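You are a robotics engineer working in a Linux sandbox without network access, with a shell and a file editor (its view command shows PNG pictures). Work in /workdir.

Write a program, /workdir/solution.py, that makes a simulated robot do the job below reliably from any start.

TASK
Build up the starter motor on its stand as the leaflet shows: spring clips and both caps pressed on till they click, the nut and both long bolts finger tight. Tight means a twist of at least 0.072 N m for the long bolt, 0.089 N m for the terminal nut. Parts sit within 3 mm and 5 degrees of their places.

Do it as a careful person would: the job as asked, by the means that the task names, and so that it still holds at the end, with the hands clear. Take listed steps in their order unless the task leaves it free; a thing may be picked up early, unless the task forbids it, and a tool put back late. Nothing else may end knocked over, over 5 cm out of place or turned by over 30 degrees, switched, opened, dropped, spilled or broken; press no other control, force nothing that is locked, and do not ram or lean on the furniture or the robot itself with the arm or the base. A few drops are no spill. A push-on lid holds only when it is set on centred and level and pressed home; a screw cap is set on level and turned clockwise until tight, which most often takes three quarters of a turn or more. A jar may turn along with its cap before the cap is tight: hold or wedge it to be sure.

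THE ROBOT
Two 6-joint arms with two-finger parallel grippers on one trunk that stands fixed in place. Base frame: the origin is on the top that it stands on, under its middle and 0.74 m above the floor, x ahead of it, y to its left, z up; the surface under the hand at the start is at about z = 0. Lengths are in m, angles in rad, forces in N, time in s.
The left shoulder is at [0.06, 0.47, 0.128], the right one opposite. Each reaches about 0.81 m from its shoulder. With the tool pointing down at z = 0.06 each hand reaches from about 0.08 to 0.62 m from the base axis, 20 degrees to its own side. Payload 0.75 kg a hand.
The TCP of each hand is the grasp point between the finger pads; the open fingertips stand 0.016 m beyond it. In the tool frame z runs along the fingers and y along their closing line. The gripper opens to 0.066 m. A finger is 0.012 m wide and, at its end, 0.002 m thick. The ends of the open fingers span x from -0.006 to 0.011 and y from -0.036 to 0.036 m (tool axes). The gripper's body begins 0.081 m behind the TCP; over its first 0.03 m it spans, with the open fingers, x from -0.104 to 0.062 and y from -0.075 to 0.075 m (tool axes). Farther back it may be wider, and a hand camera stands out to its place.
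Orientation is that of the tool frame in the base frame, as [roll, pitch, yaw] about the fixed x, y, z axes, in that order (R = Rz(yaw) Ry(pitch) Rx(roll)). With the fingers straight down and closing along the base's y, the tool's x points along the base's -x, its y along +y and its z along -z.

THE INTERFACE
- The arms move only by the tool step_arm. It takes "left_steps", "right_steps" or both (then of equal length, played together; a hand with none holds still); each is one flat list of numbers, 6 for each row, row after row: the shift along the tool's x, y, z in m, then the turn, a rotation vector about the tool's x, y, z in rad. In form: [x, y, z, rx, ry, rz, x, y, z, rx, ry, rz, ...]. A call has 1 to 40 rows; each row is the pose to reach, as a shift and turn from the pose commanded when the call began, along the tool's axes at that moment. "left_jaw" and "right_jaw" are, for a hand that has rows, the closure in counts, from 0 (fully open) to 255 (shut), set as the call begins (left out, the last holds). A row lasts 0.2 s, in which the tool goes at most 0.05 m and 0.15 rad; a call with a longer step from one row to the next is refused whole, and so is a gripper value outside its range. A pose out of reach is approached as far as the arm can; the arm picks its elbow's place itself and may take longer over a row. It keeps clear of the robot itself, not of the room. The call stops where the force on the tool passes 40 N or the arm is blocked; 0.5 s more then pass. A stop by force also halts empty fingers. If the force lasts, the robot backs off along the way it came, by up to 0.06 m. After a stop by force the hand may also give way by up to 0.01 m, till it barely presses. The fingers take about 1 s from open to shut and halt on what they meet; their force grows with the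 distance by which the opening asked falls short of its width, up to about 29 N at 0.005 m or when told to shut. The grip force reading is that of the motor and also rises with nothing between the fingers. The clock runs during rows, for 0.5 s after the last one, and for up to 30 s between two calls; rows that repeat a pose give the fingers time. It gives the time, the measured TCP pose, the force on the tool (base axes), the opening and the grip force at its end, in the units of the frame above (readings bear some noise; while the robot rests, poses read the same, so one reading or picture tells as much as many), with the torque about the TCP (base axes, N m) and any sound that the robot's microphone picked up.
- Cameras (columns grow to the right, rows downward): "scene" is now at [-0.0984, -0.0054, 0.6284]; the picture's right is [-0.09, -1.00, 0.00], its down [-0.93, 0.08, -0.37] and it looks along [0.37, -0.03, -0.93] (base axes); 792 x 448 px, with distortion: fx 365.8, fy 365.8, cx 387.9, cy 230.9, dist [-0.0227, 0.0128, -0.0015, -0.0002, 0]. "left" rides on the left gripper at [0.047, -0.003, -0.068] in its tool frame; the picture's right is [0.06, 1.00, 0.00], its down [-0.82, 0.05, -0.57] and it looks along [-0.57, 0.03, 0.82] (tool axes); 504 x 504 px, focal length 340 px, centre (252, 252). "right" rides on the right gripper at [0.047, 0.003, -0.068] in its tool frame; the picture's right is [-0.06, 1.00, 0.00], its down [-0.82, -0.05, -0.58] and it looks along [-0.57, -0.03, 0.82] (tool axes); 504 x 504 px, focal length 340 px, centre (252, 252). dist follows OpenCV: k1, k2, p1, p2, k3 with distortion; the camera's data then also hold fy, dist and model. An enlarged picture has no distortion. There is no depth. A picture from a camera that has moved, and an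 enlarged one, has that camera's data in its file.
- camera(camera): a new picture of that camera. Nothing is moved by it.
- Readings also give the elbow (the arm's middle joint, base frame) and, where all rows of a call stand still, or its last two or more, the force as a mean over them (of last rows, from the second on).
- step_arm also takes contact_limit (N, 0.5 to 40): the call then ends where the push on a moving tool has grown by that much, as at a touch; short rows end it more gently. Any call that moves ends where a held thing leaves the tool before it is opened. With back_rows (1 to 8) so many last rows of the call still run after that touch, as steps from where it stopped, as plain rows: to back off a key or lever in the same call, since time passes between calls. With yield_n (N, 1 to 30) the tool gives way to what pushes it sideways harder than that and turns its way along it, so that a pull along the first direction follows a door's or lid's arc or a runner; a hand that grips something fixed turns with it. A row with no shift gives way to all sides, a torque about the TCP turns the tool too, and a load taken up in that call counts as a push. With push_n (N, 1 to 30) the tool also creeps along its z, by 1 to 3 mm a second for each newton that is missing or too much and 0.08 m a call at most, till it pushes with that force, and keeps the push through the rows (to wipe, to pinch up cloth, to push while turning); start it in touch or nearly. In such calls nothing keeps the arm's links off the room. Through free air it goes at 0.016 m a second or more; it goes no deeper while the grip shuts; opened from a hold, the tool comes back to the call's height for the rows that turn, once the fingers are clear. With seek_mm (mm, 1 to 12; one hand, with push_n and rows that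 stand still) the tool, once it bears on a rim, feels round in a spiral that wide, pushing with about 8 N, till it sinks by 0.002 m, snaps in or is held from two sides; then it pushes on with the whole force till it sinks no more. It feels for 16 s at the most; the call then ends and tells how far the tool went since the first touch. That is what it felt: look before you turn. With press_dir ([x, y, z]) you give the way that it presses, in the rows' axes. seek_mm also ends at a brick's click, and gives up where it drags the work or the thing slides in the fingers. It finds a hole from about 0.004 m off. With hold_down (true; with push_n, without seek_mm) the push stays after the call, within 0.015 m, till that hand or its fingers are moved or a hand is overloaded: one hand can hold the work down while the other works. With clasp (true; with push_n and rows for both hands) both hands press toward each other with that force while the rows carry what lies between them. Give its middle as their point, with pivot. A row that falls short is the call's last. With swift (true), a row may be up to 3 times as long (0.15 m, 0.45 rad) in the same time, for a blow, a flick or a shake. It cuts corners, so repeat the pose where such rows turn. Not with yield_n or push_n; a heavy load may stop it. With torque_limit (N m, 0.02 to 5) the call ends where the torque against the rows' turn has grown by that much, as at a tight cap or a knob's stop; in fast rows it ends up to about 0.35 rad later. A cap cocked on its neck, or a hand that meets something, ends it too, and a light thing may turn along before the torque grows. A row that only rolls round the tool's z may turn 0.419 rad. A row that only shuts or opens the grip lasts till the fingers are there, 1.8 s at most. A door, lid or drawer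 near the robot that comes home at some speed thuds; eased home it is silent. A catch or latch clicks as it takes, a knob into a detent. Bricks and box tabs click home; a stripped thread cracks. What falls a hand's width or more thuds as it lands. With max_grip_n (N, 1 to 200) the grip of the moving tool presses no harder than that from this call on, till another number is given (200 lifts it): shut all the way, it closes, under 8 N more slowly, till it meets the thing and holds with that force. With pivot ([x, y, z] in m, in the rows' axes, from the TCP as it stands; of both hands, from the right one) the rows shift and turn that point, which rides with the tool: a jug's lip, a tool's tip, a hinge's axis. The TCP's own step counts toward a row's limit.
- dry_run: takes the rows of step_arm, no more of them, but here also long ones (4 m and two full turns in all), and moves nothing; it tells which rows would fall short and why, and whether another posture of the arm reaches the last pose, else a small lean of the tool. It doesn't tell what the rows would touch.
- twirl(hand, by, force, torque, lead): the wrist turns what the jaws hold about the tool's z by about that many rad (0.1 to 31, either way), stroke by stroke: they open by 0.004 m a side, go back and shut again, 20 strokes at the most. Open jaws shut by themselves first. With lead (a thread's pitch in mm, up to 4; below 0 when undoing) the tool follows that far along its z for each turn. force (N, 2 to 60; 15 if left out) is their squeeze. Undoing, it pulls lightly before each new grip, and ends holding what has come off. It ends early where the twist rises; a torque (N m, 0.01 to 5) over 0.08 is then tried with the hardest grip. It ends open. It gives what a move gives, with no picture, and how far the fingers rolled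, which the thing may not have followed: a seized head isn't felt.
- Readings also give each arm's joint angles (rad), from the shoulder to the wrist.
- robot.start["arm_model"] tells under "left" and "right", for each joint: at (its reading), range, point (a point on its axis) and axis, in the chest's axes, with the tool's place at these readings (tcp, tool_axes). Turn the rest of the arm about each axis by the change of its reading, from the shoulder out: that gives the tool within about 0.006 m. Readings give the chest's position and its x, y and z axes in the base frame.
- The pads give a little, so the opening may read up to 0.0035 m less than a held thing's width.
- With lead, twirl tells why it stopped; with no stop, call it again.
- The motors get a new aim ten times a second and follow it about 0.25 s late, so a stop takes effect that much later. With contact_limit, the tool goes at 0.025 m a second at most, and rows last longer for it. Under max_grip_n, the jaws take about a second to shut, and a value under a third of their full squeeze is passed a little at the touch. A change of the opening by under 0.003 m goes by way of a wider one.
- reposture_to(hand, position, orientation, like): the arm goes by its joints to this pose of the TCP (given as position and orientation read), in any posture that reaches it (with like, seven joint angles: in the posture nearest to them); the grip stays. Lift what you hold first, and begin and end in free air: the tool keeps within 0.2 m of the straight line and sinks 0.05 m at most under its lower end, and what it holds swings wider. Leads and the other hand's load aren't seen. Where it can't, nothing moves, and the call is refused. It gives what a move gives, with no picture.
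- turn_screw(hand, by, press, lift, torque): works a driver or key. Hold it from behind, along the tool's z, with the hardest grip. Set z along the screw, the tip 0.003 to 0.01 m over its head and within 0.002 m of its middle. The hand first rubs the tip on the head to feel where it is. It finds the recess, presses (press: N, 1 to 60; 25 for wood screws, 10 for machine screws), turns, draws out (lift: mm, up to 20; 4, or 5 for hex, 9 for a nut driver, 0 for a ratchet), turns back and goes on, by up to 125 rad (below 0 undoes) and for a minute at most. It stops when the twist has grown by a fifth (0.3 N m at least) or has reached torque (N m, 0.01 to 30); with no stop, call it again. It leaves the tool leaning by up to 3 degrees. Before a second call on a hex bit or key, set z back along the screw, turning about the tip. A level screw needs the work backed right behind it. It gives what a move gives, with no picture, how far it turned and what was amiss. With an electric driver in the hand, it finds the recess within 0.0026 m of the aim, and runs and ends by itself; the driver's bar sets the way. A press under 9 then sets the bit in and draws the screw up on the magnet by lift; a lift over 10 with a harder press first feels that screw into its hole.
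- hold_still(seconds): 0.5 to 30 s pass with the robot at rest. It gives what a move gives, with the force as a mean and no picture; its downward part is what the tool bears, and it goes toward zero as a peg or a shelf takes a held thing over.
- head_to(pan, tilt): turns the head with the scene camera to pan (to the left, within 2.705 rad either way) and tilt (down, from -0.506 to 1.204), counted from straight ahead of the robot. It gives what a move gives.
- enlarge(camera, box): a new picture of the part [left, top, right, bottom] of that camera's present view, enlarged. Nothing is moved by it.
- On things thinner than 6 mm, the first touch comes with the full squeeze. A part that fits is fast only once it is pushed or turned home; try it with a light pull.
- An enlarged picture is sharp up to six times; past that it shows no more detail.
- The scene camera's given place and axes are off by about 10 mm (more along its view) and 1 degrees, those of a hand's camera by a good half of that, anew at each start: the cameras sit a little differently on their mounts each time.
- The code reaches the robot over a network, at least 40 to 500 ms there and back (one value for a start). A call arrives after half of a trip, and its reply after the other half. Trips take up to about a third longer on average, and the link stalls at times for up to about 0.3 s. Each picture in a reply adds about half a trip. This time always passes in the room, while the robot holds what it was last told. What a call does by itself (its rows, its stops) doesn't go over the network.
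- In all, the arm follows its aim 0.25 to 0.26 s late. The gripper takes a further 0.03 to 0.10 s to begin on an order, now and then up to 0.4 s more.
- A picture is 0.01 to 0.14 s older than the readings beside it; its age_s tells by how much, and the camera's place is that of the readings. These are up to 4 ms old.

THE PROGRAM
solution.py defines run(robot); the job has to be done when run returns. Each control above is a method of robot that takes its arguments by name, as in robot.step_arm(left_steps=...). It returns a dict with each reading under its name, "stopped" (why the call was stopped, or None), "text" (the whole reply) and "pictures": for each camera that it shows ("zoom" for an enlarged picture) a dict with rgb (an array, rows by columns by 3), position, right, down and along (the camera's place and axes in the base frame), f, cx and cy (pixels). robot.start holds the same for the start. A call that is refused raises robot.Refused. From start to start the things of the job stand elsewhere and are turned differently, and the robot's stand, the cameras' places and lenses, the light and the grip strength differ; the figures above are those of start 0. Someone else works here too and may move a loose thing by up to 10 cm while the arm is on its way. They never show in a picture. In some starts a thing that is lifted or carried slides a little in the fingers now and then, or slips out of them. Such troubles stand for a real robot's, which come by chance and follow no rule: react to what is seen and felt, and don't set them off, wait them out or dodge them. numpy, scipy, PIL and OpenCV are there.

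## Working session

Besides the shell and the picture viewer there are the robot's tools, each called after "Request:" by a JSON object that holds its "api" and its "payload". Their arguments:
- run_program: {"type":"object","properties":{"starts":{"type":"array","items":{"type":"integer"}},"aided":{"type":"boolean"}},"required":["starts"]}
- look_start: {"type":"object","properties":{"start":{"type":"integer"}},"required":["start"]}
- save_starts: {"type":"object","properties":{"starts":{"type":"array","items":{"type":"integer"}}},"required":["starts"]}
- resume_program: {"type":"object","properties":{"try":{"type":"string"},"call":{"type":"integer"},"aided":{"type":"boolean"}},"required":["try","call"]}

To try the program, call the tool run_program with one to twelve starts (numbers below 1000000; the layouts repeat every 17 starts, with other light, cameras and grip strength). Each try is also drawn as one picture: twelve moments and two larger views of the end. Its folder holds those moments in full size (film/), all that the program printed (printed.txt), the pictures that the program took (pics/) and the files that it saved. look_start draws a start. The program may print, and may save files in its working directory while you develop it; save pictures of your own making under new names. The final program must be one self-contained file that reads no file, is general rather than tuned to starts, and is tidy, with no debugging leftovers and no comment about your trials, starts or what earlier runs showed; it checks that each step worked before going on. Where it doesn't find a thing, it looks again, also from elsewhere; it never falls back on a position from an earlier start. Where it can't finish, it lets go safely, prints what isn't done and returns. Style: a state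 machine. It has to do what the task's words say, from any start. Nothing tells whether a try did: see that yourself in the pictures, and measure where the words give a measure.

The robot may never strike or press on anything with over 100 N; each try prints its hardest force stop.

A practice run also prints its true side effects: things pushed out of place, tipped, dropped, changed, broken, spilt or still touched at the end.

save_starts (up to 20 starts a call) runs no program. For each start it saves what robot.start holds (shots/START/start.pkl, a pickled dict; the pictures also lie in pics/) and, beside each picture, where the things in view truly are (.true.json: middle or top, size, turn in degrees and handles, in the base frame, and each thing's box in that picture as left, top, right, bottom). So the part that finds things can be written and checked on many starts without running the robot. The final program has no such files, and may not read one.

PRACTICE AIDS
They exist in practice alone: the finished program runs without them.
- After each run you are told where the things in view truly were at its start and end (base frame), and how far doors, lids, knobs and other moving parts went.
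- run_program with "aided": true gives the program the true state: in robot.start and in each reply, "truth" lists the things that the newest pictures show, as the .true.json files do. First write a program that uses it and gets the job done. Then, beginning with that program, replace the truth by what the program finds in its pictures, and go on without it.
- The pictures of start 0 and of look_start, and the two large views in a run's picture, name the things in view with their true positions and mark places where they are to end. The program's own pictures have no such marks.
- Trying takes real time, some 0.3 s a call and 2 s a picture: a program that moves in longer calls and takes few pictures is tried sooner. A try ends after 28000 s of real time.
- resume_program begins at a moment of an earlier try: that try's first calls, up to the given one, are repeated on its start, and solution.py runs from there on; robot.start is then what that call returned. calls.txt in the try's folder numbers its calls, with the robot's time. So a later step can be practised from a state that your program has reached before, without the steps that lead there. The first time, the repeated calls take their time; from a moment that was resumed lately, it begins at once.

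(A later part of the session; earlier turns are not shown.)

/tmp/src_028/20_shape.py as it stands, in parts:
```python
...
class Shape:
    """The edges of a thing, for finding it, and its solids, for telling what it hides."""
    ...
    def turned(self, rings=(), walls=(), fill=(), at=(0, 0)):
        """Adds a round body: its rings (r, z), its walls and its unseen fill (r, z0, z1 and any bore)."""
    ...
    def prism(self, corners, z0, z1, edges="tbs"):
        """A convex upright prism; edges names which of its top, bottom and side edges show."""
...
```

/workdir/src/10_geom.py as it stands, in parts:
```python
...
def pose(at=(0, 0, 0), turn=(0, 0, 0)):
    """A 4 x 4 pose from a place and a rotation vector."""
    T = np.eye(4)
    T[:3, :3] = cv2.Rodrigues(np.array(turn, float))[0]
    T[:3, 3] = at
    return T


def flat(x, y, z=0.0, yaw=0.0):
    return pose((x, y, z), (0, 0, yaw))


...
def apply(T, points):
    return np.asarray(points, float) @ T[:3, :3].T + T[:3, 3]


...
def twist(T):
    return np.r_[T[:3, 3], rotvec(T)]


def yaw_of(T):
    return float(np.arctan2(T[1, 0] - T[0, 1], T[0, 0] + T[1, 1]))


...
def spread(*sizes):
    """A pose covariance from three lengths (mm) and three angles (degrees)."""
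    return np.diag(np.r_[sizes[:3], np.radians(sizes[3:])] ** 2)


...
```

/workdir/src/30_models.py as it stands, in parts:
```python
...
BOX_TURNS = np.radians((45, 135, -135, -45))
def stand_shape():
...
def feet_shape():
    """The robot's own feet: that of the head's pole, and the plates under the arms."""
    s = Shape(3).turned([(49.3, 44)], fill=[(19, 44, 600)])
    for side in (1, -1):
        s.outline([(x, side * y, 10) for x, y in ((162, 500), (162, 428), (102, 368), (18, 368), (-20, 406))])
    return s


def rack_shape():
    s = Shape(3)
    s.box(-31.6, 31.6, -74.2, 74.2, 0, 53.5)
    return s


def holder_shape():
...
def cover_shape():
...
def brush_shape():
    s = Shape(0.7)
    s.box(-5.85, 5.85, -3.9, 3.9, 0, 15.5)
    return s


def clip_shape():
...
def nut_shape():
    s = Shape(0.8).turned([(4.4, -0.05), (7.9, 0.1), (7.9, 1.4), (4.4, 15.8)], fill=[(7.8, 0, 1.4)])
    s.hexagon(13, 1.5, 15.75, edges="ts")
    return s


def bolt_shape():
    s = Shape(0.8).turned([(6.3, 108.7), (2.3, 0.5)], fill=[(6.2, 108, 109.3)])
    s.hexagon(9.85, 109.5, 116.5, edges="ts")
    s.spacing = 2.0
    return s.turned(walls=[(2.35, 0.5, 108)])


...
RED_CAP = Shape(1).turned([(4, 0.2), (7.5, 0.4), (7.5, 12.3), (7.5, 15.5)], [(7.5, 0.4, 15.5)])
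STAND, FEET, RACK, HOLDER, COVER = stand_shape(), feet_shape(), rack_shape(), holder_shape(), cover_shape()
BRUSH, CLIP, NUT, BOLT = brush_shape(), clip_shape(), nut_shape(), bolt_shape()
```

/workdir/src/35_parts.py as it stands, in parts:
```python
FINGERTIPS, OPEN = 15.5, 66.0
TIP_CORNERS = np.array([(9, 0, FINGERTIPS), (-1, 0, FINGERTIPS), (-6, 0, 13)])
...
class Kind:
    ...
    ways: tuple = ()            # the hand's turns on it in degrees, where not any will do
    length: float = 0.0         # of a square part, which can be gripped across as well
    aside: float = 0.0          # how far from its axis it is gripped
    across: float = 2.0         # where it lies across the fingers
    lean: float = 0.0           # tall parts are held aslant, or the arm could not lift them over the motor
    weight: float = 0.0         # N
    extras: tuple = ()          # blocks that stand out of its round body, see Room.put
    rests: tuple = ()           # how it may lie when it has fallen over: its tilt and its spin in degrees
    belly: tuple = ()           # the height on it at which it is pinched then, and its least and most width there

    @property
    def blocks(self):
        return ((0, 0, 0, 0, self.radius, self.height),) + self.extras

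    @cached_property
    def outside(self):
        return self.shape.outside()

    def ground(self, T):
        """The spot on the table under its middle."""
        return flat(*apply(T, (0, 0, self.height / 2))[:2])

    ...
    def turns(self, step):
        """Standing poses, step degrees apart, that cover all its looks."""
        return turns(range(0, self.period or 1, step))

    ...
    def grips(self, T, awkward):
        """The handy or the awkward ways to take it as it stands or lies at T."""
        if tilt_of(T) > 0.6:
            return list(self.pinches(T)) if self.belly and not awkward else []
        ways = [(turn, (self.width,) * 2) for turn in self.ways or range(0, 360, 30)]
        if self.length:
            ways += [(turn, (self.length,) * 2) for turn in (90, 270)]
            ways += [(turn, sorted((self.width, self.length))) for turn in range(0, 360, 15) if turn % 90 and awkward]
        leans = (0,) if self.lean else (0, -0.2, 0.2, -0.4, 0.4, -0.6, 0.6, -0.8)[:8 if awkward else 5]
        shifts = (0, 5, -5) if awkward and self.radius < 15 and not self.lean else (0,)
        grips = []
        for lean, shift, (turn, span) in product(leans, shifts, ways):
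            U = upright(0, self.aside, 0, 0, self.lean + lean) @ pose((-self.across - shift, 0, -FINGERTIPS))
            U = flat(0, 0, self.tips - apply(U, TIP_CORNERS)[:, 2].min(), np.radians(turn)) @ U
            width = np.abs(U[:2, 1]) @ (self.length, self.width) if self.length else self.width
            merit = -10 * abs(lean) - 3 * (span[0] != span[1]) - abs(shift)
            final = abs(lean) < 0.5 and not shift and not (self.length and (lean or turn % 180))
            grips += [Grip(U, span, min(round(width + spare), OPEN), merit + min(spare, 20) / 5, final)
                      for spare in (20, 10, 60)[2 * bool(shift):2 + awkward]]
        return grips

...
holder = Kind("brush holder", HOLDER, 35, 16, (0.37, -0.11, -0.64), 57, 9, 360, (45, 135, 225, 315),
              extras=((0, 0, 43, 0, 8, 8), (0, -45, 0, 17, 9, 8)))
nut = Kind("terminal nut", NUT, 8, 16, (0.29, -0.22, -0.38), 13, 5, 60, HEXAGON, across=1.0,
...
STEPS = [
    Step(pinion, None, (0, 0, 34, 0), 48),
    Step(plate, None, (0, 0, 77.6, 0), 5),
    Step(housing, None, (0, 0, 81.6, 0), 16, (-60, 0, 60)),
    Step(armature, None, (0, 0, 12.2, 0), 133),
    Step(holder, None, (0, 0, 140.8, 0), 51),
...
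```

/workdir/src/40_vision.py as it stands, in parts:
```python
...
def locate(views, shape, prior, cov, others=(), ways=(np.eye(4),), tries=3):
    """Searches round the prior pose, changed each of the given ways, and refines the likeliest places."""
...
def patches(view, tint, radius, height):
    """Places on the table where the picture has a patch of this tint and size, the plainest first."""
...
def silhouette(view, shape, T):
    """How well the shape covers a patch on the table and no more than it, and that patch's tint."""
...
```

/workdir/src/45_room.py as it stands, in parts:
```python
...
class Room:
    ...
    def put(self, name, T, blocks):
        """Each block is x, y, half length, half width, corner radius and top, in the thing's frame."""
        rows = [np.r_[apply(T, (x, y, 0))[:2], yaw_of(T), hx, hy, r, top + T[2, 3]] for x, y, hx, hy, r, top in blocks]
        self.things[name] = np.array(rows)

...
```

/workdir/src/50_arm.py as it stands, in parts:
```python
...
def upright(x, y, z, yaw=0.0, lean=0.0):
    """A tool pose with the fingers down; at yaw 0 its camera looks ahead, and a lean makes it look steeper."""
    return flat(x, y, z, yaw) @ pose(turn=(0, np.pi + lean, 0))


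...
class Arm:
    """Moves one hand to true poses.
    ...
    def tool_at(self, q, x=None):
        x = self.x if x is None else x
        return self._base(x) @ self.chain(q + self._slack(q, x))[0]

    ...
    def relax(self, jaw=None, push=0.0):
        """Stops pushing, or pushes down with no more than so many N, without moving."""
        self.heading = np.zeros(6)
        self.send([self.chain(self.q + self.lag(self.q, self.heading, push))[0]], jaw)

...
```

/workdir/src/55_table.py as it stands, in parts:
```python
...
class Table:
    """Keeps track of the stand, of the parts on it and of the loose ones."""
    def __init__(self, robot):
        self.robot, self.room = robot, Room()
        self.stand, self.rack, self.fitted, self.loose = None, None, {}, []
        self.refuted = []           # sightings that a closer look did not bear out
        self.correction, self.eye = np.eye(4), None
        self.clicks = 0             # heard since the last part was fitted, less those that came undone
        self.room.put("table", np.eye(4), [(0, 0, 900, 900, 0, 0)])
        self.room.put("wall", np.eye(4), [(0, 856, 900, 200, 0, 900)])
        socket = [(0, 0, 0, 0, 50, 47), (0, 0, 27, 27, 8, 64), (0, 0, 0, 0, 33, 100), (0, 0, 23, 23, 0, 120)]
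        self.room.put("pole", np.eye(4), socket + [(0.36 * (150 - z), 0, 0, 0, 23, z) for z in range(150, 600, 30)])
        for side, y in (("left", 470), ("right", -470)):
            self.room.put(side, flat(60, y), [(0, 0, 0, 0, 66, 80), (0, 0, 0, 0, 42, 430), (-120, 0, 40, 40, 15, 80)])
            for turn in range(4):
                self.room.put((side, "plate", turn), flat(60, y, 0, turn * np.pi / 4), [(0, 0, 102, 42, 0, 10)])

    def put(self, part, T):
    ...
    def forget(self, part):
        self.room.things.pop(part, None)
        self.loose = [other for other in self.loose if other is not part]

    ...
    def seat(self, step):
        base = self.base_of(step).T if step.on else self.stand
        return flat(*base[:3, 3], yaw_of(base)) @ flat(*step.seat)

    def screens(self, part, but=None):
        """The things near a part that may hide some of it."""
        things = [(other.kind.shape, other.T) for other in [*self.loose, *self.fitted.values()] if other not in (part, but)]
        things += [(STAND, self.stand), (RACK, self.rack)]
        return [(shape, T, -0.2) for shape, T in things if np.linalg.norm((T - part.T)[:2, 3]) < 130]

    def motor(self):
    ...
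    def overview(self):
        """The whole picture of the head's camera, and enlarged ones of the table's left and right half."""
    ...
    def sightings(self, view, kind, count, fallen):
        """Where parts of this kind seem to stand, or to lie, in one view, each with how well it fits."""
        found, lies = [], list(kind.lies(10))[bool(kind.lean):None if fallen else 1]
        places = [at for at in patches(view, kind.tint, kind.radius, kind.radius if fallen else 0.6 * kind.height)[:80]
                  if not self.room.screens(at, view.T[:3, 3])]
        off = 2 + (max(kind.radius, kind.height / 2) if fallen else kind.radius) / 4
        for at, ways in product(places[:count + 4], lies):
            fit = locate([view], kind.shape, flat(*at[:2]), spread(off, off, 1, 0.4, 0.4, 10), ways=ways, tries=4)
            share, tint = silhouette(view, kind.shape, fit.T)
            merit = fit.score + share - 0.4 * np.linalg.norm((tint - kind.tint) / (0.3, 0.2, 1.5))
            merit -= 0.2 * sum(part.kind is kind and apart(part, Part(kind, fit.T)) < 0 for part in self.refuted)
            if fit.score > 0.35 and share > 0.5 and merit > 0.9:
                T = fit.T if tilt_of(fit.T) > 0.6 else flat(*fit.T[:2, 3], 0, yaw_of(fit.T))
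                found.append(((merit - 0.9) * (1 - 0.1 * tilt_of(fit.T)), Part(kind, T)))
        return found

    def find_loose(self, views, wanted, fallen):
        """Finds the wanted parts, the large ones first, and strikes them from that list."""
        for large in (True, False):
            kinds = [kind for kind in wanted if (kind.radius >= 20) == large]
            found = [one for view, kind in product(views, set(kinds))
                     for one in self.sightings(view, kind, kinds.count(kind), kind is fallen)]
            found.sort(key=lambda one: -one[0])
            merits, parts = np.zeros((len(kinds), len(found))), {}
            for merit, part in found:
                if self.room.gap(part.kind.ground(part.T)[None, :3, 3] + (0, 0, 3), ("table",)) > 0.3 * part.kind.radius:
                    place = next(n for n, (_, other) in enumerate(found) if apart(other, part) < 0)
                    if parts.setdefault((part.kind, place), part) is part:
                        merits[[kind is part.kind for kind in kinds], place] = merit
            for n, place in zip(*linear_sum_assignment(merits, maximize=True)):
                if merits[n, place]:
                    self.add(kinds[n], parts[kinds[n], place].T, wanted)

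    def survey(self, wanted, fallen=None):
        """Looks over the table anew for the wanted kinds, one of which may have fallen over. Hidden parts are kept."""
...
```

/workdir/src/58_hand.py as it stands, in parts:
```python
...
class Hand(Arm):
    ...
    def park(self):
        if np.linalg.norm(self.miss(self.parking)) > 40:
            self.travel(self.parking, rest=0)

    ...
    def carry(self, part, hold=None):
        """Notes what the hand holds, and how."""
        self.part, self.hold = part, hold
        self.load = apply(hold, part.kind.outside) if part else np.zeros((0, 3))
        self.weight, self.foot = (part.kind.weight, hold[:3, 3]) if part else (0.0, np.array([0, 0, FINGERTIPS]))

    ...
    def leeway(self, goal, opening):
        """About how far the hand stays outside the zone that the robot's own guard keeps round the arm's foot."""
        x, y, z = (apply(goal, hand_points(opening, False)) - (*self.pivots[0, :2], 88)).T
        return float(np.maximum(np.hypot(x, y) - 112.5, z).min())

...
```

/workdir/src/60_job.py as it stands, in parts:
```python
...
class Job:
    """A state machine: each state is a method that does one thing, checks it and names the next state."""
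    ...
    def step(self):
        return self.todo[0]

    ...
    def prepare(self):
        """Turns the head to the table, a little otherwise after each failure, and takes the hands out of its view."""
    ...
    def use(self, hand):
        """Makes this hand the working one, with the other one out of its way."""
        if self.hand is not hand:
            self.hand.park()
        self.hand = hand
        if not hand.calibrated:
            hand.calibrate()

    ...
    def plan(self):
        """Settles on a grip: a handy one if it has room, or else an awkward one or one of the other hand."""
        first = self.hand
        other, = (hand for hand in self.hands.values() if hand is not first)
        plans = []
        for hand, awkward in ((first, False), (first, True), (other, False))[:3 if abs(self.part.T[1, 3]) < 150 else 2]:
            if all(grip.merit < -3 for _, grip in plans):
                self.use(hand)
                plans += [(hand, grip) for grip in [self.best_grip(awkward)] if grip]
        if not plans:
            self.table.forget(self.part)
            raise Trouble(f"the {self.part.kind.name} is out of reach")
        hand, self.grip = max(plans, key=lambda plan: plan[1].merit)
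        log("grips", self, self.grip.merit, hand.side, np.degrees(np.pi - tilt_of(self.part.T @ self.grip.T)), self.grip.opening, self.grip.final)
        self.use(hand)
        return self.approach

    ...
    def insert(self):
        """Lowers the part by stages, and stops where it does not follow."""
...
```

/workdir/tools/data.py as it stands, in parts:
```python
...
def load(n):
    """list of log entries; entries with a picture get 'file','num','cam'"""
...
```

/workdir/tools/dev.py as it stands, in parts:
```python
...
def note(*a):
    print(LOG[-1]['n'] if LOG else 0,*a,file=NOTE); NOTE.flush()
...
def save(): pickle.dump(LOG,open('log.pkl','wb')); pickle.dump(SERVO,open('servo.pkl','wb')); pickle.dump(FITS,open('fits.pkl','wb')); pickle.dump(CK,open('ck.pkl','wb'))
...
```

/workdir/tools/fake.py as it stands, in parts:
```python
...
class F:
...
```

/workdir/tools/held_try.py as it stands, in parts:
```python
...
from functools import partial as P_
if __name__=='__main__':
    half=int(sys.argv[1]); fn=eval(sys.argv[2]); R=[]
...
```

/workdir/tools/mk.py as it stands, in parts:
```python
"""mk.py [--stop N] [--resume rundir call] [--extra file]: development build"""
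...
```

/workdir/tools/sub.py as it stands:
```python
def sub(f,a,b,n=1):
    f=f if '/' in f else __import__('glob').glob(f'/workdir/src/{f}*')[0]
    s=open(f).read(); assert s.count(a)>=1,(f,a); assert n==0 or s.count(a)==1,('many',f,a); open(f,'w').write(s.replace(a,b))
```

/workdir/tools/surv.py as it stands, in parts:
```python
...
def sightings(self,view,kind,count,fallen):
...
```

```bash
cd /workdir && cp solution.py final_033.py && ls runs/033_start109/pics | sed -n 25,90p | tr '\n' ' '; grep -n "camera\|enlarge" runs/033_start109/calls.txt | sed -n 25,50p | cut -c1-160
```

```text
035_left.json 035_left.png 038_left.json 038_left.png 056_left.json 056_left.png 060_left.json 060_left.png 068_left.json 068_left.png 070_left.json 070_left.png 079_left.json 079_left.png 083_left.json 083_left.png 090_left.json 090_left.png 092_left.json 092_left.png 094_left.json 094_left.png 097_left.json 097_left.png 107_left.json 107_left.png 111_right.json 111_right.png 113_right.json 113_right.png 116_right.json 116_right.png 119_right.json 119_right.png 122_right.json 122_right.png 125_right.json 125_right.png 132_right.json 132_right.png 134_right.json 134_right.png 164_right.json 164_right.png 170_left.json 170_left.png 174_scene.json 174_scene.png 175_zoom.json 175_zoom.png 176_zoom.json 176_zoom.png 178_left.json 178_left.png 181_left.json 181_left.png 183_left.json 183_left.png 185_left.json 185_left.png 188_right.json 188_right.png 191_right.json 191_right.png 193_right.json 193_right.png 94:94 183.6 s camera
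97:97 192.0 s camera
99:99 197.4 s camera
102:102 202.2 s camera
108:108 211.9 s camera
110:110 216.6 s camera
137:137 257.4 s camera
142:142 267.1 s camera
146:146 273.7 s camera
147:147 274.3 s enlarge
148:148 274.9 s enlarge
150:150 287.0 s camera
152:152 292.0 s camera
154:154 296.1 s camera
156:156 299.9 s camera
159:159 306.6 s camera
161:161 310.4 s camera
163:163 313.9 s camera
165:165 319.1 s camera
167:167 322.9 s camera
171:171 329.6 s camera
172:172 330.2 s enlarge
173:173 330.8 s enlarge
175:175 343.1 s camera
177:177 346.5 s camera
179:179 349.6 s camera
```

```bash
cd /workdir && python -c "
from PIL import Image
d='runs/033_start109/pics/'
a=Image.open(d+'174_scene.png'); b=Image.open(d+'175_zoom.png'); print(a.size,b.size)
ims=[Image.open(d+f'{n}_left.png').resize((336,336)) for n in (170,178,181,183,185)]
W=Image.new('RGB',(1400,448+672))
W.paste(a,(0,0)); W.paste(b.resize((int(b.width*448/b.height),448)),(792,0))
for i,m in enumerate(ims): W.paste(m,(336*(i%3),448+336*(i//3)))
W.save('/tmp/a.png')"
```

```text
(792, 448) (792, 447)
```

View /tmp/a.png

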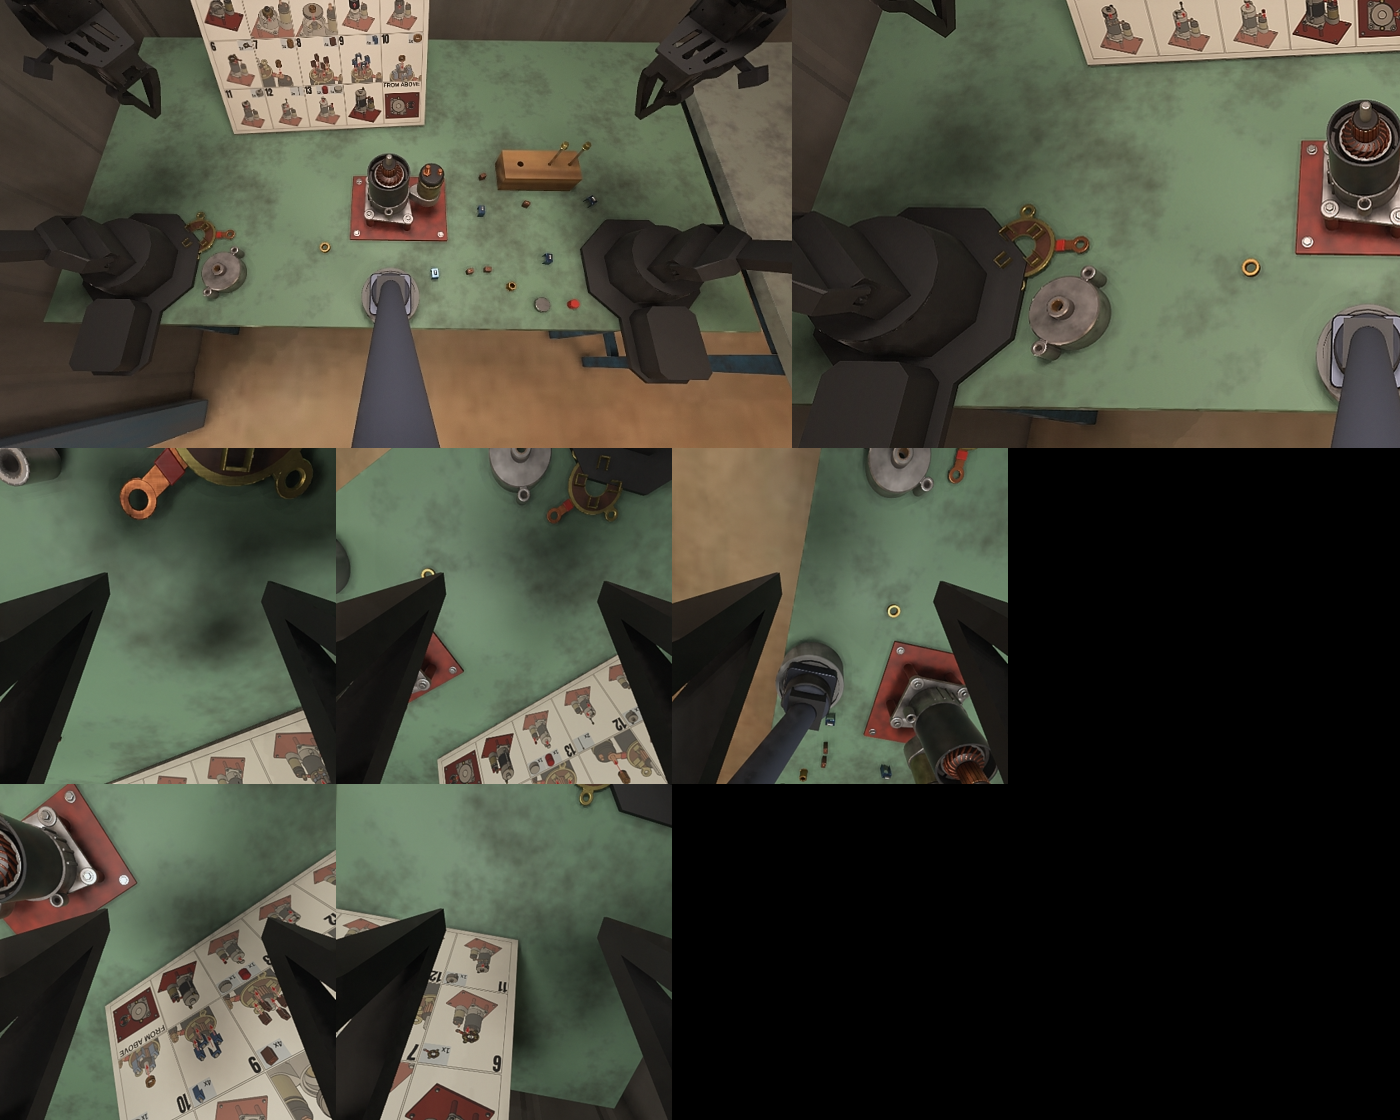

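```bash
cd /workdir && cat tools/surv.py | head -40; cat tools/data.py | head -30; ls runs/033_start109/pics | head -14 | tr '\n' ' '; cat runs/033_start109/pics/175_zoom.json | head -c 600; cat tools/fake.py
```

```text
"""survey check on stored pictures: surv.py rundir..."""
import sys; sys.path.insert(0,'/workdir/tools')
from lib import *
import json,re
log=lambda *a:None
class R:
    def __init__(s,d): s.pics=[pic(e) for e in load(d) if 'file' in e and e['cam']=='scene'][:3]; s.k=0
    def camera(s,camera,name='scene'): s.k+=1; return dict(pictures={name:s.pics[(s.k-1)%3]})
    def enlarge(s,camera,box): return s.camera(camera,'zoom')
real=Table.sightings; M={}
def sightings(self,view,kind,count,fallen):
    f=real(self,view,kind,count,fallen); M.setdefault(kind,[]).extend((m+0.9,p.kind,p.T) for m,p in f); return f
Table.sightings=sightings
for a in sys.argv[1:]:
  for d in sorted(glob.glob(f'/workdir/runs/{a}*')):
    M.clear(); t=Table(R(d)); t.survey([s.kind for s in STEPS]); miss=[s.kind for s in STEPS]; [miss.remove(p.kind) for p in t.loose]; N=int(re.search(r'start(\d+)',d)[1])%17
    th=json.load(open(f'/workdir/shots/{N}/pics/000_scene.true.json'))['things']
    err=[(round(min(np.linalg.norm(np.array(x['centre'][:2])*1e3-p.T[:2,3]) for p in t.loose if p.kind.name in x['name']),1),x['name']) for x in th if any(p.kind.name in x['name'] for p in t.loose)]
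    good=[];bad=[]
    for p in t.loose:
        ms=[m for m,k,T in M.get(p.kind,[]) if np.linalg.norm((T-p.T)[:2,3])<4]
        if ms: good.append((round(max(ms),2),p.kind.name))
    for k,f in M.items():
        bad+=[(round(m,2),k.name,[p.kind.name for p in t.loose if np.linalg.norm((T-p.T)[:2,3])<20]) for m,k,T in f if not any(p.kind is k and np.linalg.norm((T-p.T)[:2,3])<4 for p in t.loose)]
    print(d[-12:],'miss',[k.name for k in miss],'err',max(err),'weak',[(float(a),b) for a,b in sorted(good)[:2]],'false',[(float(a),b,c) for a,b,c in sorted(bad)[::-1][:2]])
import pickle,glob,json,os,numpy as np,cv2
np.set_printoptions(precision=4,suppress=True,linewidth=200)
def rundir(n): return glob.glob(f'/workdir/runs/{int(n):03d}_*')[0]
def load(n):
    """list of log entries; entries with a picture get 'file','num','cam'"""
    d=n if isinstance(n,str) else rundir(n)
    L=pickle.load(open(d+'/log.pkl','rb'))
    fs=sorted([f for f in glob.glob(d+'/pics/*.png') if not os.path.basename(f).startswith('000')],key=lambda f:int(os.path.basename(f).split('_')[0]))
    E=[e for e in L if e['call'] in('camera','enlarge')]
    if len(E)!=len(fs): print('mismatch',len(E),len(fs))
    for e,f in zip(E[::-1],fs[::-1]):
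        e['file']=f; e['num']=int(os.path.basename(f).split('_')[0]); e['cam']=e['args']['camera']
    return L
def pic(e):
    p=dict(list(e['reply']['pictures'].values())[0]); p['rgb']=cv2.imread(e['file'])[:,:,::-1].copy(); return p
000_left.json 000_left.png 000_right.json 000_right.png 000_scene.json 000_scene.png 007_scene.json 007_scene.png 008_zoom.json 008_zoom.png 009_zoom.json 009_zoom.png 012_left.json 012_left.png {"position": [-0.0986, -0.0001, 0.6281], "right": [-0.0017, -1.0, 0.0], "down": [-0.932, 0.0016, -0.3624], "along": [0.3624, -0.0006, -0.932], "f": 614.4, "cx": 570.3, "cy": 237.7, "age_s": 0.086}"""kinematic stand-in for dry-running the job offline (reach errors, typos): fake.py START"""
import sys,pickle,json,numpy as np,os,time
sys.path.insert(0,'/workdir'); sys.path.insert(0,'/workdir/tools'); N=int(sys.argv[1]); os.makedirs(f'/tmp/fake{N}',exist_ok=True); os.chdir(f'/tmp/fake{N}')
from data import load,pic
import solution as S
from scipy.spatial.transform import Rotation
real=S.locate
def locate(views,shape,prior,cov,others=(),ways=(np.eye(4),),tries=3):
    if views[0].rgb.any(): return real(views,shape,prior,cov,others,ways,tries)
    t=S.Trace(views[0],shape,prior,others); return S.Fit(prior,prior,0.8 if len(t.index)>5 else 0,len(t.index),prior,S.spread(.2,.2,.2,.2,.2,.2))
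S.locate=locate; S.lead_shows=lambda view,U: U[2,2]
S.HOOK=lambda job: globals().update(JOB=job)
class F:
    Refused=RuntimeError
    def __init__(s):
        s.start=pickle.load(open(f'/workdir/shots/{N}/start.pkl','rb')); s.pics=[pic(e) for e in load(f'/workdir/runs/011_start{N}') if 'file' in e]; s.k=0
        s.A={h:S.Arm(s,h,None) for h in('left','right')}; s.r=dict(s.start); s.cmd={h:a.command for h,a in s.A.items()}; s.r['time_s']=0
    def step_arm(s,**k):
        for h,a in s.A.items():
            if h+'_steps' in k:
                st=np.reshape(k[h+'_steps'],(-1,6)); d=np.diff(np.vstack([np.zeros(6),st]),axis=0)
                assert len(st)<=40 and np.linalg.norm(d[:,:3],axis=1).max()<=.05 and np.linalg.norm(d[:,3:],axis=1).max()<=(.15 if st[:,:5].any() else .419),'row too long'
                for r in st:
                    T=s.cmd[h]@S.pose(r[:3]*1e3,r[3:]); q=a.solve(T,a.q); a.q=a.q if q is None else q
                s.cmd[h]=T; H=JOB.hands[h]; a.q=a.q-H.lag(a.q,H.heading); s.r['text']='heard: snap'; s.r['stopped']='torque' if 'torque_limit' in k and JOB.level<.7 else None; s.r[h+'_wrist_torque']=[0,0,.22]; T=a.chain(a.q)[0]; s.r['time_s']+=0.8+0.2*len(st)
                s.r[h+'_position']=T[:3,3]/1e3; s.r[h+'_orientation']=Rotation.from_matrix(T[:3,:3]).as_euler('xyz'); s.r[h+'_joint angles']=np.insert(a.q,2,0)
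                if h+'_jaw' in k: s.r[h+'_width']=max(0.066*(1-k[h+'_jaw']/255),(JOB.grip.span[0] if JOB.grip and JOB.part and not JOB.step.torque else JOB.part.kind.width if JOB.part else 0)/1e3)
        return dict(s.r,pictures={})
    def camera(s,camera,name=None):
        if camera=='scene': p=s.pics[s.k%3]; s.k+=1
        else:
            p=dict(s.start['pictures'][camera]); a=s.A[camera]; T=a.chain(a.q)[0]@a.lens; p.update(position=T[:3,3]/1e3,right=T[:3,0],down=T[:3,1],along=T[:3,2]); p['rgb']=p['rgb']*0
        s.r['time_s']+=0.5
        return dict(stopped=None,text='',pictures={name or camera:p})
    def enlarge(s,camera,box): return s.camera(camera,'zoom')
    def dry_run(s,**k): return dict(stopped=None,text='every row is in reach')
    def reposture_to(s,hand,position,orientation,like): s.cmd[hand]=S.pose(np.array(position)*1e3,Rotation.from_euler('xyz',orientation).as_rotvec()); return dict(s.r,stopped=None,pictures={})
    def __getattr__(s,n): return lambda **k: dict(s.r,pictures={})
t=time.time(); S.run(F()); print(len(S.LOG),'calls',round(time.time()-t),'s')
```

```bash
cd /workdir && cat tools/lib.py | head -20; cat > /tmp/h.py <<'EOF'
import sys; sys.path.insert(0,'/workdir/tools')
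from lib import *
import json
def P(d,name):
    p=json.load(open(f'{d}/pics/{name}.json')); p['rgb']=cv2.imread(f'{d}/pics/{name}.png')[:,:,::-1].copy(); return p
class R:
    def __init__(s,d,ns): s.pics=[P(d,f'{n+i:03d}_'+('zoom' if i else 'scene')) for n in ns for i in range(3)]; s.k=0
    def camera(s,camera,name='scene'): s.k+=1; return dict(pictures={name:s.pics[min(s.k-1,len(s.pics)-3+(s.k-1)%3)]})
    def enlarge(s,camera,box): return s.camera(camera,'zoom')
d='/workdir/runs/033_start109'
t=Table(R(d,(7,174))); t.survey([s.kind for s in STEPS])
if __name__=='__main__':
    t.survey([s.kind for s in STEPS[4:]],holder); print([(p.kind.name,p.T[:2,3].round()) for p in t.loose if p.kind.radius>20])
    v=t.overview()[1]
    print([a.round() for a in patches(v,holder.tint,holder.radius,10)[:12]])
    f=locate([v],HOLDER,flat(119,359+18),spread(10,10,1,.4,.4,10),ways=holder.turns(10),tries=4); print(f.score,f.count,twist(f.T),silhouette(v,HOLDER,f.T),holder.tint)
    cv2.imwrite('/tmp/a.png',v.table*255)
EOF
python /tmp/h.py
```

```text
"""offline access to the sources"""
import glob,sys
sys.path.insert(0,'/workdir/tools')
from data import *
for _f in sorted(glob.glob('/workdir/src/[0-6]*.py')):
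    exec(compile(open(_f).read(),_f,'exec'))
def overlay(view,items,sc=1,crop=None,label=None):
    im=cv2.resize(view.rgb[:,:,::-1],None,fx=sc,fy=sc,interpolation=cv2.INTER_CUBIC).copy()
    cols=[(0,255,255),(255,0,255),(255,255,0),(0,255,0),(0,128,255)]
    allp=[]
    for k,it in enumerate(items):
        sh,T=it[:2]; t=Trace(view,sh,T,it[2] if len(it)>2 else ())
        for p in t.pixels:
            q=(p+0.5)*sc-0.5; x,y=int(round(q[0])),int(round(q[1])); im[y:y+1+(sc>1.9),x:x+1+(sc>1.9)]=cols[k%5]
        allp.append(t.pixels)
    if crop is not None:
        c=(np.vstack(allp[:1]).mean(0)*sc).astype(int) if len(allp[0]) else np.array(im.shape[1::-1])//2
        x=int(np.clip(c[0]-crop//2,0,max(0,im.shape[1]-crop))); y=int(np.clip(c[1]-crop//2,0,max(0,im.shape[0]-crop))); im=im[y:y+crop,x:x+crop].copy()
    if label: cv2.putText(im,str(label),(3,14),0,0.45,(255,255,255),1)
    return im
[('end cover', array([ 43., 308.])), ('brush holder', array([160., 316.]))]
[array([ 265., -250.,   10.]), array([124., 367.,  10.]), array([216., -72.,  10.]), array([456., -20.,  10.]), array([253.,   8.,  10.]), array([400., 316.,  10.]), array([ 44., 315.,  10.]), array([410., 143.,  10.]), array([402., 231.,  10.]), array([163.,  39.,  10.]), array([ 29., 433.,  10.]), array([135., 520.,  10.])]
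0.48585296452111737 507 [117.575  377.7671  -0.0776  -0.0028   0.0006   0.0717] (0.7733364412588886, array([ 0.262 , -0.0439, -0.7906], dtype=float32)) (0.37, -0.11, -0.64)
```

```bash
cd /workdir && cat > /tmp/e.py <<'EOF'
import sys
sys.path.insert(0,'/workdir/tools')
from sub import sub
sub('30','''def rack_shape():''','''def foot_shape():
    """What hides things at the foot of one arm."""
    s, corners = Shape().turned(fill=[(66, 10, 80)]), (np.arange(8) + 0.5) * np.pi / 4
    s.prism(110.4 * np.c_[np.cos(corners), np.sin(corners)], 0, 10, "")
    return s


def rack_shape():''')
sub('30',"""STAND, FEET, RACK, HOLDER, COVER = stand_shape(), feet_shape(), rack_shape(), holder_shape(), cover_shape()
BRUSH, CLIP, NUT, BOLT = brush_shape(), clip_shape(), nut_shape(), bolt_shape()""",
"""STAND, FEET, FOOT, RACK = stand_shape(), feet_shape(), foot_shape(), rack_shape()
HOLDER, COVER, BRUSH, CLIP, NUT, BOLT = holder_shape(), cover_shape(), brush_shape(), clip_shape(), nut_shape(), bolt_shape()""")
sub('55',"""        for side, y in (("left", 470), ("right", -470)):
            self.room.put(side, flat(60, y), [(0, 0, 0, 0, 66, 80), (0, 0, 0, 0, 42, 430), (-120, 0, 40, 40, 15, 80)])
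            for turn in range(4):
                self.room.put((side, "plate", turn), flat(60, y, 0, turn * np.pi / 4), [(0, 0, 102, 42, 0, 10)])
""","""        self.feet = {"left": flat(60, 470), "right": flat(60, -470)}
        self.plates = list(product(self.feet, range(0, 180, 45)))
        for side, T in self.feet.items():
            self.room.put(side, T, [(0, 0, 0, 0, 66, 80), (0, 0, 0, 0, 42, 430), (-120, 0, 40, 40, 15, 80)])
        for side, turn in self.plates:
            self.room.put((side, turn), self.feet[side] @ flat(0, 0, 0, np.radians(turn)), [(0, 0, 102, 42, 0, 10)])
""")
sub('55','''        return [(shape, T, -0.2) for shape, T in things if np.linalg.norm((T - part.T)[:2, 3]) < 130]
''','''        return [(shape, T, -0.2) for shape, T in things if np.linalg.norm((T - part.T)[:2, 3]) < 130] + self.feet_near(part.T, 170)

    def feet_near(self, T, distance):
        return [(FOOT, U, -0.2) for U in self.feet.values() if np.linalg.norm((T - U)[:2, 3]) < distance]

    def has_room(self, part):
        """Whether a part can be where it seems to be; it may lie partly under the plate at an arm's foot."""
        T = part.kind.ground(part.T)
        gap = self.room.gap(T[None, :3, 3] + (0, 0, 3), ("table", *self.plates))
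        return gap > 0.3 * part.kind.radius and not self.feet_near(T, 85 if part.kind is holder else 100)
''')
sub('55',"""                if self.room.gap(part.kind.ground(part.T)[None, :3, 3] + (0, 0, 3), ("table",)) > 0.3 * part.kind.radius:
""","""                if self.has_room(part):
""")
sub('55',"""            fit = locate([view], kind.shape, flat(*at[:2]), spread(off, off, 1, 0.4, 0.4, 10), ways=ways, tries=4)
""","""            ground = flat(*at[:2])
            fit = locate([view], kind.shape, ground, spread(off, off, 1, 0.4, 0.4, 10), self.feet_near(ground, 170), ways, tries=4)
""")
sub('55',"""                     for one in self.sightings(view, kind, kinds.count(kind), kind is fallen)]""",
"""                     for one in self.sightings(view, kind, kinds.count(kind), kind is fallen and kind.rests)]""")
sub('35',"""    belly: tuple = ()           # the height on it at which it is pinched then, and its least and most width there
""","""    belly: tuple = ()           # the height on it at which it is pinched then, and its least and most width there
    handles: tuple = ()         # where else it can be taken to be moved: x, y, z, the hand's turn in degrees and the width
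""")
sub('35',"""        leans = (0,) if self.lean else (0, -0.2, 0.2, -0.4, 0.4, -0.6, 0.6, -0.8)[:8 if awkward else 5]
        shifts = (0, 5, -5) if awkward and self.radius < 15 and not self.lean else (0,)
        grips = []
        for lean, shift, (turn, span) in product(leans, shifts, ways):
            U = upright(0, self.aside, 0, 0, self.lean + lean) @ pose((-self.across - shift, 0, -FINGERTIPS))
            U = flat(0, 0, self.tips - apply(U, TIP_CORNERS)[:, 2].min(), np.radians(turn)) @ U
            width = np.abs(U[:2, 1]) @ (self.length, self.width) if self.length else self.width
            merit = -10 * abs(lean) - 3 * (span[0] != span[1]) - abs(shift)
            final = abs(lean) < 0.5 and not shift and not (self.length and (lean or turn % 180))
""","""        ways = [(0, 0, self.tips, turn, span) for turn, span in ways]
        ways += [(*at, turn + half, (width,) * 2) for *at, turn, width in self.handles for half in (0, 180) if awkward]
        leans = (0,) if self.lean else (0, -0.2, 0.2, -0.4, 0.4, -0.6, 0.6, -0.8)[:8 if awkward else 5]
        shifts = (0, 5, -5) if awkward and self.radius < 15 and not self.lean else (0,)
        grips = []
        for lean, shift, (x, y, z, turn, span) in product(leans, shifts, ways):
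            U = upright(0, self.aside, 0, 0, self.lean + lean) @ pose((-self.across - shift, 0, -FINGERTIPS))
            U = flat(x, y, z - apply(U, TIP_CORNERS)[:, 2].min(), np.radians(turn)) @ U
            width = np.abs(U[:2, 1]) @ (self.length, self.width) if self.length else span[0]
            merit = -10 * abs(lean) - 3 * (span[0] != span[1]) - abs(shift) - np.hypot(x, y) / 10
            final = abs(lean) < 0.5 and not (shift or x or y) and not (self.length and (lean or turn % 180))
""")
sub('35',"""              extras=((0, 0, 43, 0, 8, 8), (0, -45, 0, 17, 9, 8)))""","""              extras=((0, 0, 43, 0, 8, 8), (0, -45, 0, 17, 9, 8)),
              handles=((0, -45, 1.5, 90, 12), *((22 * np.cos(a), 22 * np.sin(a), 9, np.degrees(a), 11.8) for a in BOX_TURNS)))""")
EOF
python /tmp/e.py && python /tmp/h.py && python tools/surv.py 032 2>&1 | cut -c1-260
```

```text
[('brush holder', array([117., 378.])), ('end cover', array([ 43., 308.]))]
[array([ 265., -250.,   10.]), array([124., 367.,  10.]), array([216., -72.,  10.]), array([456., -20.,  10.]), array([253.,   8.,  10.]), array([400., 316.,  10.]), array([ 44., 315.,  10.]), array([410., 143.,  10.]), array([402., 231.,  10.]), array([163.,  39.,  10.]), array([ 29., 433.,  10.]), array([135., 520.,  10.])]
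0.48585296452111737 507 [117.575  377.7671  -0.0776  -0.0028   0.0006   0.0717] (0.7733364412588886, array([ 0.262 , -0.0439, -0.7906], dtype=float32)) (0.37, -0.11, -0.64)
032_start101 miss [] err (np.float64(18.4), 'strapped brush holder') weak [(1.17, 'spring clip'), (1.18, 'spring clip')] false [(1.05, 'thrust collar', ['terminal nut']), (1.05, 'thrust collar', ['terminal nut'])]
032_start104 miss [] err (np.float64(18.8), 'strapped brush holder') weak [(1.17, 'terminal nut'), (1.33, 'field housing')] false [(1.14, 'thrust collar', ['terminal nut']), (1.12, 'thrust collar', ['terminal nut'])]
032_start107 miss [] err (np.float64(18.6), 'strapped brush holder') weak [(1.08, 'spring clip'), (1.26, 'spring clip')] false [(0.96, 'terminal nut', ['thrust collar']), (0.91, 'terminal nut', ['thrust collar'])]
/032_start83 miss [] err (np.float64(18.9), 'strapped brush holder') weak [(1.29, 'brush'), (1.33, 'spring clip')] false [(1.1, 'thrust collar', ['terminal nut'])]
/032_start86 miss [] err (np.float64(19.1), 'strapped brush holder') weak [(1.04, 'brush'), (1.1, 'thrust collar')] false [(1.0, 'thrust collar', ['terminal nut'])]
/032_start88 miss [] err (np.float64(18.9), 'strapped brush holder') weak [(1.2, 'terminal nut'), (1.27, 'spring clip')] false [(1.01, 'thrust collar', ['terminal nut']), (0.98, 'thrust collar', ['terminal nut'])]
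/032_start92 miss [] err (np.float64(18.4), 'strapped brush holder') weak [(1.03, 'spring clip'), (1.25, 'terminal nut')] false [(0.98, 'thrust collar', ['terminal nut']), (0.92, 'terminal nut', ['thrust collar'])]
/032_start94 miss [] err (np.float64(18.6), 'strapped brush holder') weak [(1.17, 'terminal nut'), (1.21, 'spring clip')] false [(1.02, 'thrust collar', ['terminal nut'])]
/032_start95 miss [] err (np.float64(18.5), 'strapped brush holder') weak [(1.21, 'spring clip'), (1.22, 'terminal nut')] false [(1.12, 'thrust collar', ['terminal nut']), (1.11, 'thrust collar', ['terminal nut'])]
/032_start96 miss [] err (np.float64(18.6), 'strapped brush holder') weak [(1.21, 'terminal nut'), (1.28, 'spring clip')] false [(1.11, 'thrust collar', ['terminal nut']), (1.06, 'thrust collar', ['terminal nut'])]
/032_start97 miss [] err (np.float64(18.3), 'strapped brush holder') weak [(1.06, 'spring clip'), (1.18, 'spring clip')] false []
/032_start98 miss [] err (np.float64(18.9), 'strapped brush holder') weak [(1.07, 'thrust collar'), (1.14, 'terminal nut')] false [(0.97, 'thrust collar', ['terminal nut']), (0.91, 'thrust collar', ['terminal nut'])]
```

```bash
cd /workdir && cat > /tmp/mv.py <<'EOF'
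import glob,re,pickle,sys,numpy as np
for d in sorted(glob.glob('/workdir/runs/0[23]*')):
    try: L=open(d+'/note.txt').read().split('\n')
    except: continue
    for i,l in enumerate(L):
        if 'is not where it was' in l:
            nxt=next((m for m in L[i:] if re.match(r'\d+ +part ',m)),'')
            m=re.findall(r'\[([^\]]*)\]',nxt)
            if len(m)>1:
                p=np.array(m[1].split(),float)+(185,5,0)
                print(d[-12:],l.split('the ')[1][:14],p.round(),'foot dist',round(np.hypot(p[0]-60,abs(p[1])-470)),nxt.split(']')[-1][:6])
EOF
python /tmp/mv.py | tail -40
```

```text
/022_start13 terminal nut i [ 264. -160.    0.] foot dist 371  yaw -
/029_start52 field housing  [ 96. 218.   0.] foot dist 255  3 
/029_start63 brush holder i [244. 348.   0.] foot dist 221  8 
/030_start71 centre plate i [425. 276.   0.] foot dist 413  -3 
/030_start75 centre plate i [224. 256.   0.] foot dist 270  5 
/031_start83 brush holder i [128. 183.  -0.] foot dist 295  -1 
/031_start85 terminal nut i [  99. -251.   -0.] foot dist 222  16 
/031_start91 drive pinion i [238. 204.   0.] foot dist 320  3 
/031_start93 centre plate i [323. 257.   0.] foot dist 338  3 
/032_start94 brush is not w [205.  20. 165.] foot dist 472  46 
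/032_start94 brush is not w [ 163. -274.    0.] foot dist 222  93 
/032_start97 drive pinion i [222. 118.   0.] foot dist 387  3 
/032_start97 grey cap is no [  -1. -289.    0.] foot dist 191  -1 
```

```bash
cd /workdir && python tools/mk.py && cat > tools/moved.py <<'EOF'
"""moved.py LAYOUT COUNT [kind]: can a part that was moved be taken? (kinematics only)"""
import sys,re,copy
src=open('/workdir/tools/fake.py').read().rsplit('t=time.time()',1)[0]; exec(src)
rng=np.random.default_rng(N+int(os.environ.get('SEED',0))); f=F(); job=JOB=S.Job(f); S.log=lambda *a:None
def objections(self,path): return [i for i,q in enumerate(path) if self.leeway(self.tool_at(q),self.width)<0]
S.Arm.objections=objections
job.prepare(); job.survey()
for h in job.hands.values(): h.calibrated=True
t=job.table; home={p:p.T for p in t.loose}; bad=0
for k in range(int(sys.argv[2])):
    n=rng.choice([i for i,s in enumerate(S.STEPS) if not s.kind.lean and (len(sys.argv)<4 or sys.argv[3] in s.kind.name)])
    job.hand.carry(None); t.fitted={}; t.loose=list(home); job.todo=list(S.STEPS); job.failures=1; job.tried=[]
    for p,T in home.items(): t.put(p,T)
    for s in S.STEPS[:n]:
        c=[p for p in t.loose if p.kind is s.kind]; p=c[rng.integers(len(c))]; t.forget(p); t.put(p,t.seat(s)); t.fitted[job.todo.pop(0)]=p
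    c=[p for p in t.loose if p.kind is job.step.kind]; p=c[rng.integers(len(c))]
    near=rng.random()<float(os.environ.get('NEAR',0.5))
    for tries in range(3000):
        a=rng.uniform(0,7); T=S.flat(*rng.uniform(50,100)*np.array([np.cos(a),np.sin(a)]))@home[p]
        m=S.apply(T,(0,-18*(p.kind is S.holder),0)); fd=np.hypot(m[0]-60,abs(m[1])-470); pts=S.apply(T,p.kind.outside)*(1,1,0)+(0,0,3)
        if fd>115 and m[0]>-30 and t.room.gap(pts,(p,'table',*t.plates))>6 and (not near or fd<140 or tries>2000): break
    t.put(p,T); job.part=p; job.grip=None; trail=[]
    try:
        for h in job.hands.values(): h.park(); h.relax(66)
        job.use(job.hands['left' if T[1,3]>0 else 'right']); st=job.plan
        while st.__name__!='align' and len(trail)<14:
            trail.append(st.__name__[:2]+(f'({job.grip.merit:.0f})' if st.__name__=='approach' else '')); st=st()
        res='ok' if st.__name__=='align' else 'LOOP'
    except S.Trouble as e: res='TROUBLE '+str(e)
    bad+=res!='ok'
    if res!='ok' or len(trail)>5 or os.environ.get('ALL'): print(N,p.kind.name,T[:2,3].round(),round(np.degrees(S.yaw_of(T))),'foot',round(fd),res,' '.join(trail),flush=True)
print('bad',bad)
EOF
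(time python tools/moved.py 7 12 holder) 2>&1 | tail -20 & python tools/moved.py 2 12 cover | tail; wait
```

```text
bad 0
7 brush holder [127. 370.] 5 foot 136 ok pl ap(3) gr se ex pl ap(13) gr si br
7 brush holder [100. 362.] 5 foot 133 ok pl ap(1) gr se ex pl ap(13) gr si br
7 brush holder [115. 360.] 5 foot 140 ok pl ap(3) gr se ex pl ap(13) gr si br
bad 0

real	0m45.082s
user	0m44.256s
sys	0m0.495s
```

```bash
cd /workdir && (for l in 1 3 9 13; do NEAR=0.5 python tools/moved.py $l 50; done > /tmp/m1.txt 2>&1) & (cd /workdir; for l in 2 5 7 11; do NEAR=0.5 python tools/moved.py $l 50; done > /tmp/m2.txt 2>&1); sleep 5; wait; cat /tmp/m1.txt /tmp/m2.txt | cut -c1-150
```

```text
Still running in the background as job /tmp/bash_jobs.1000/32d0ff379f69 (pid 12040).
```

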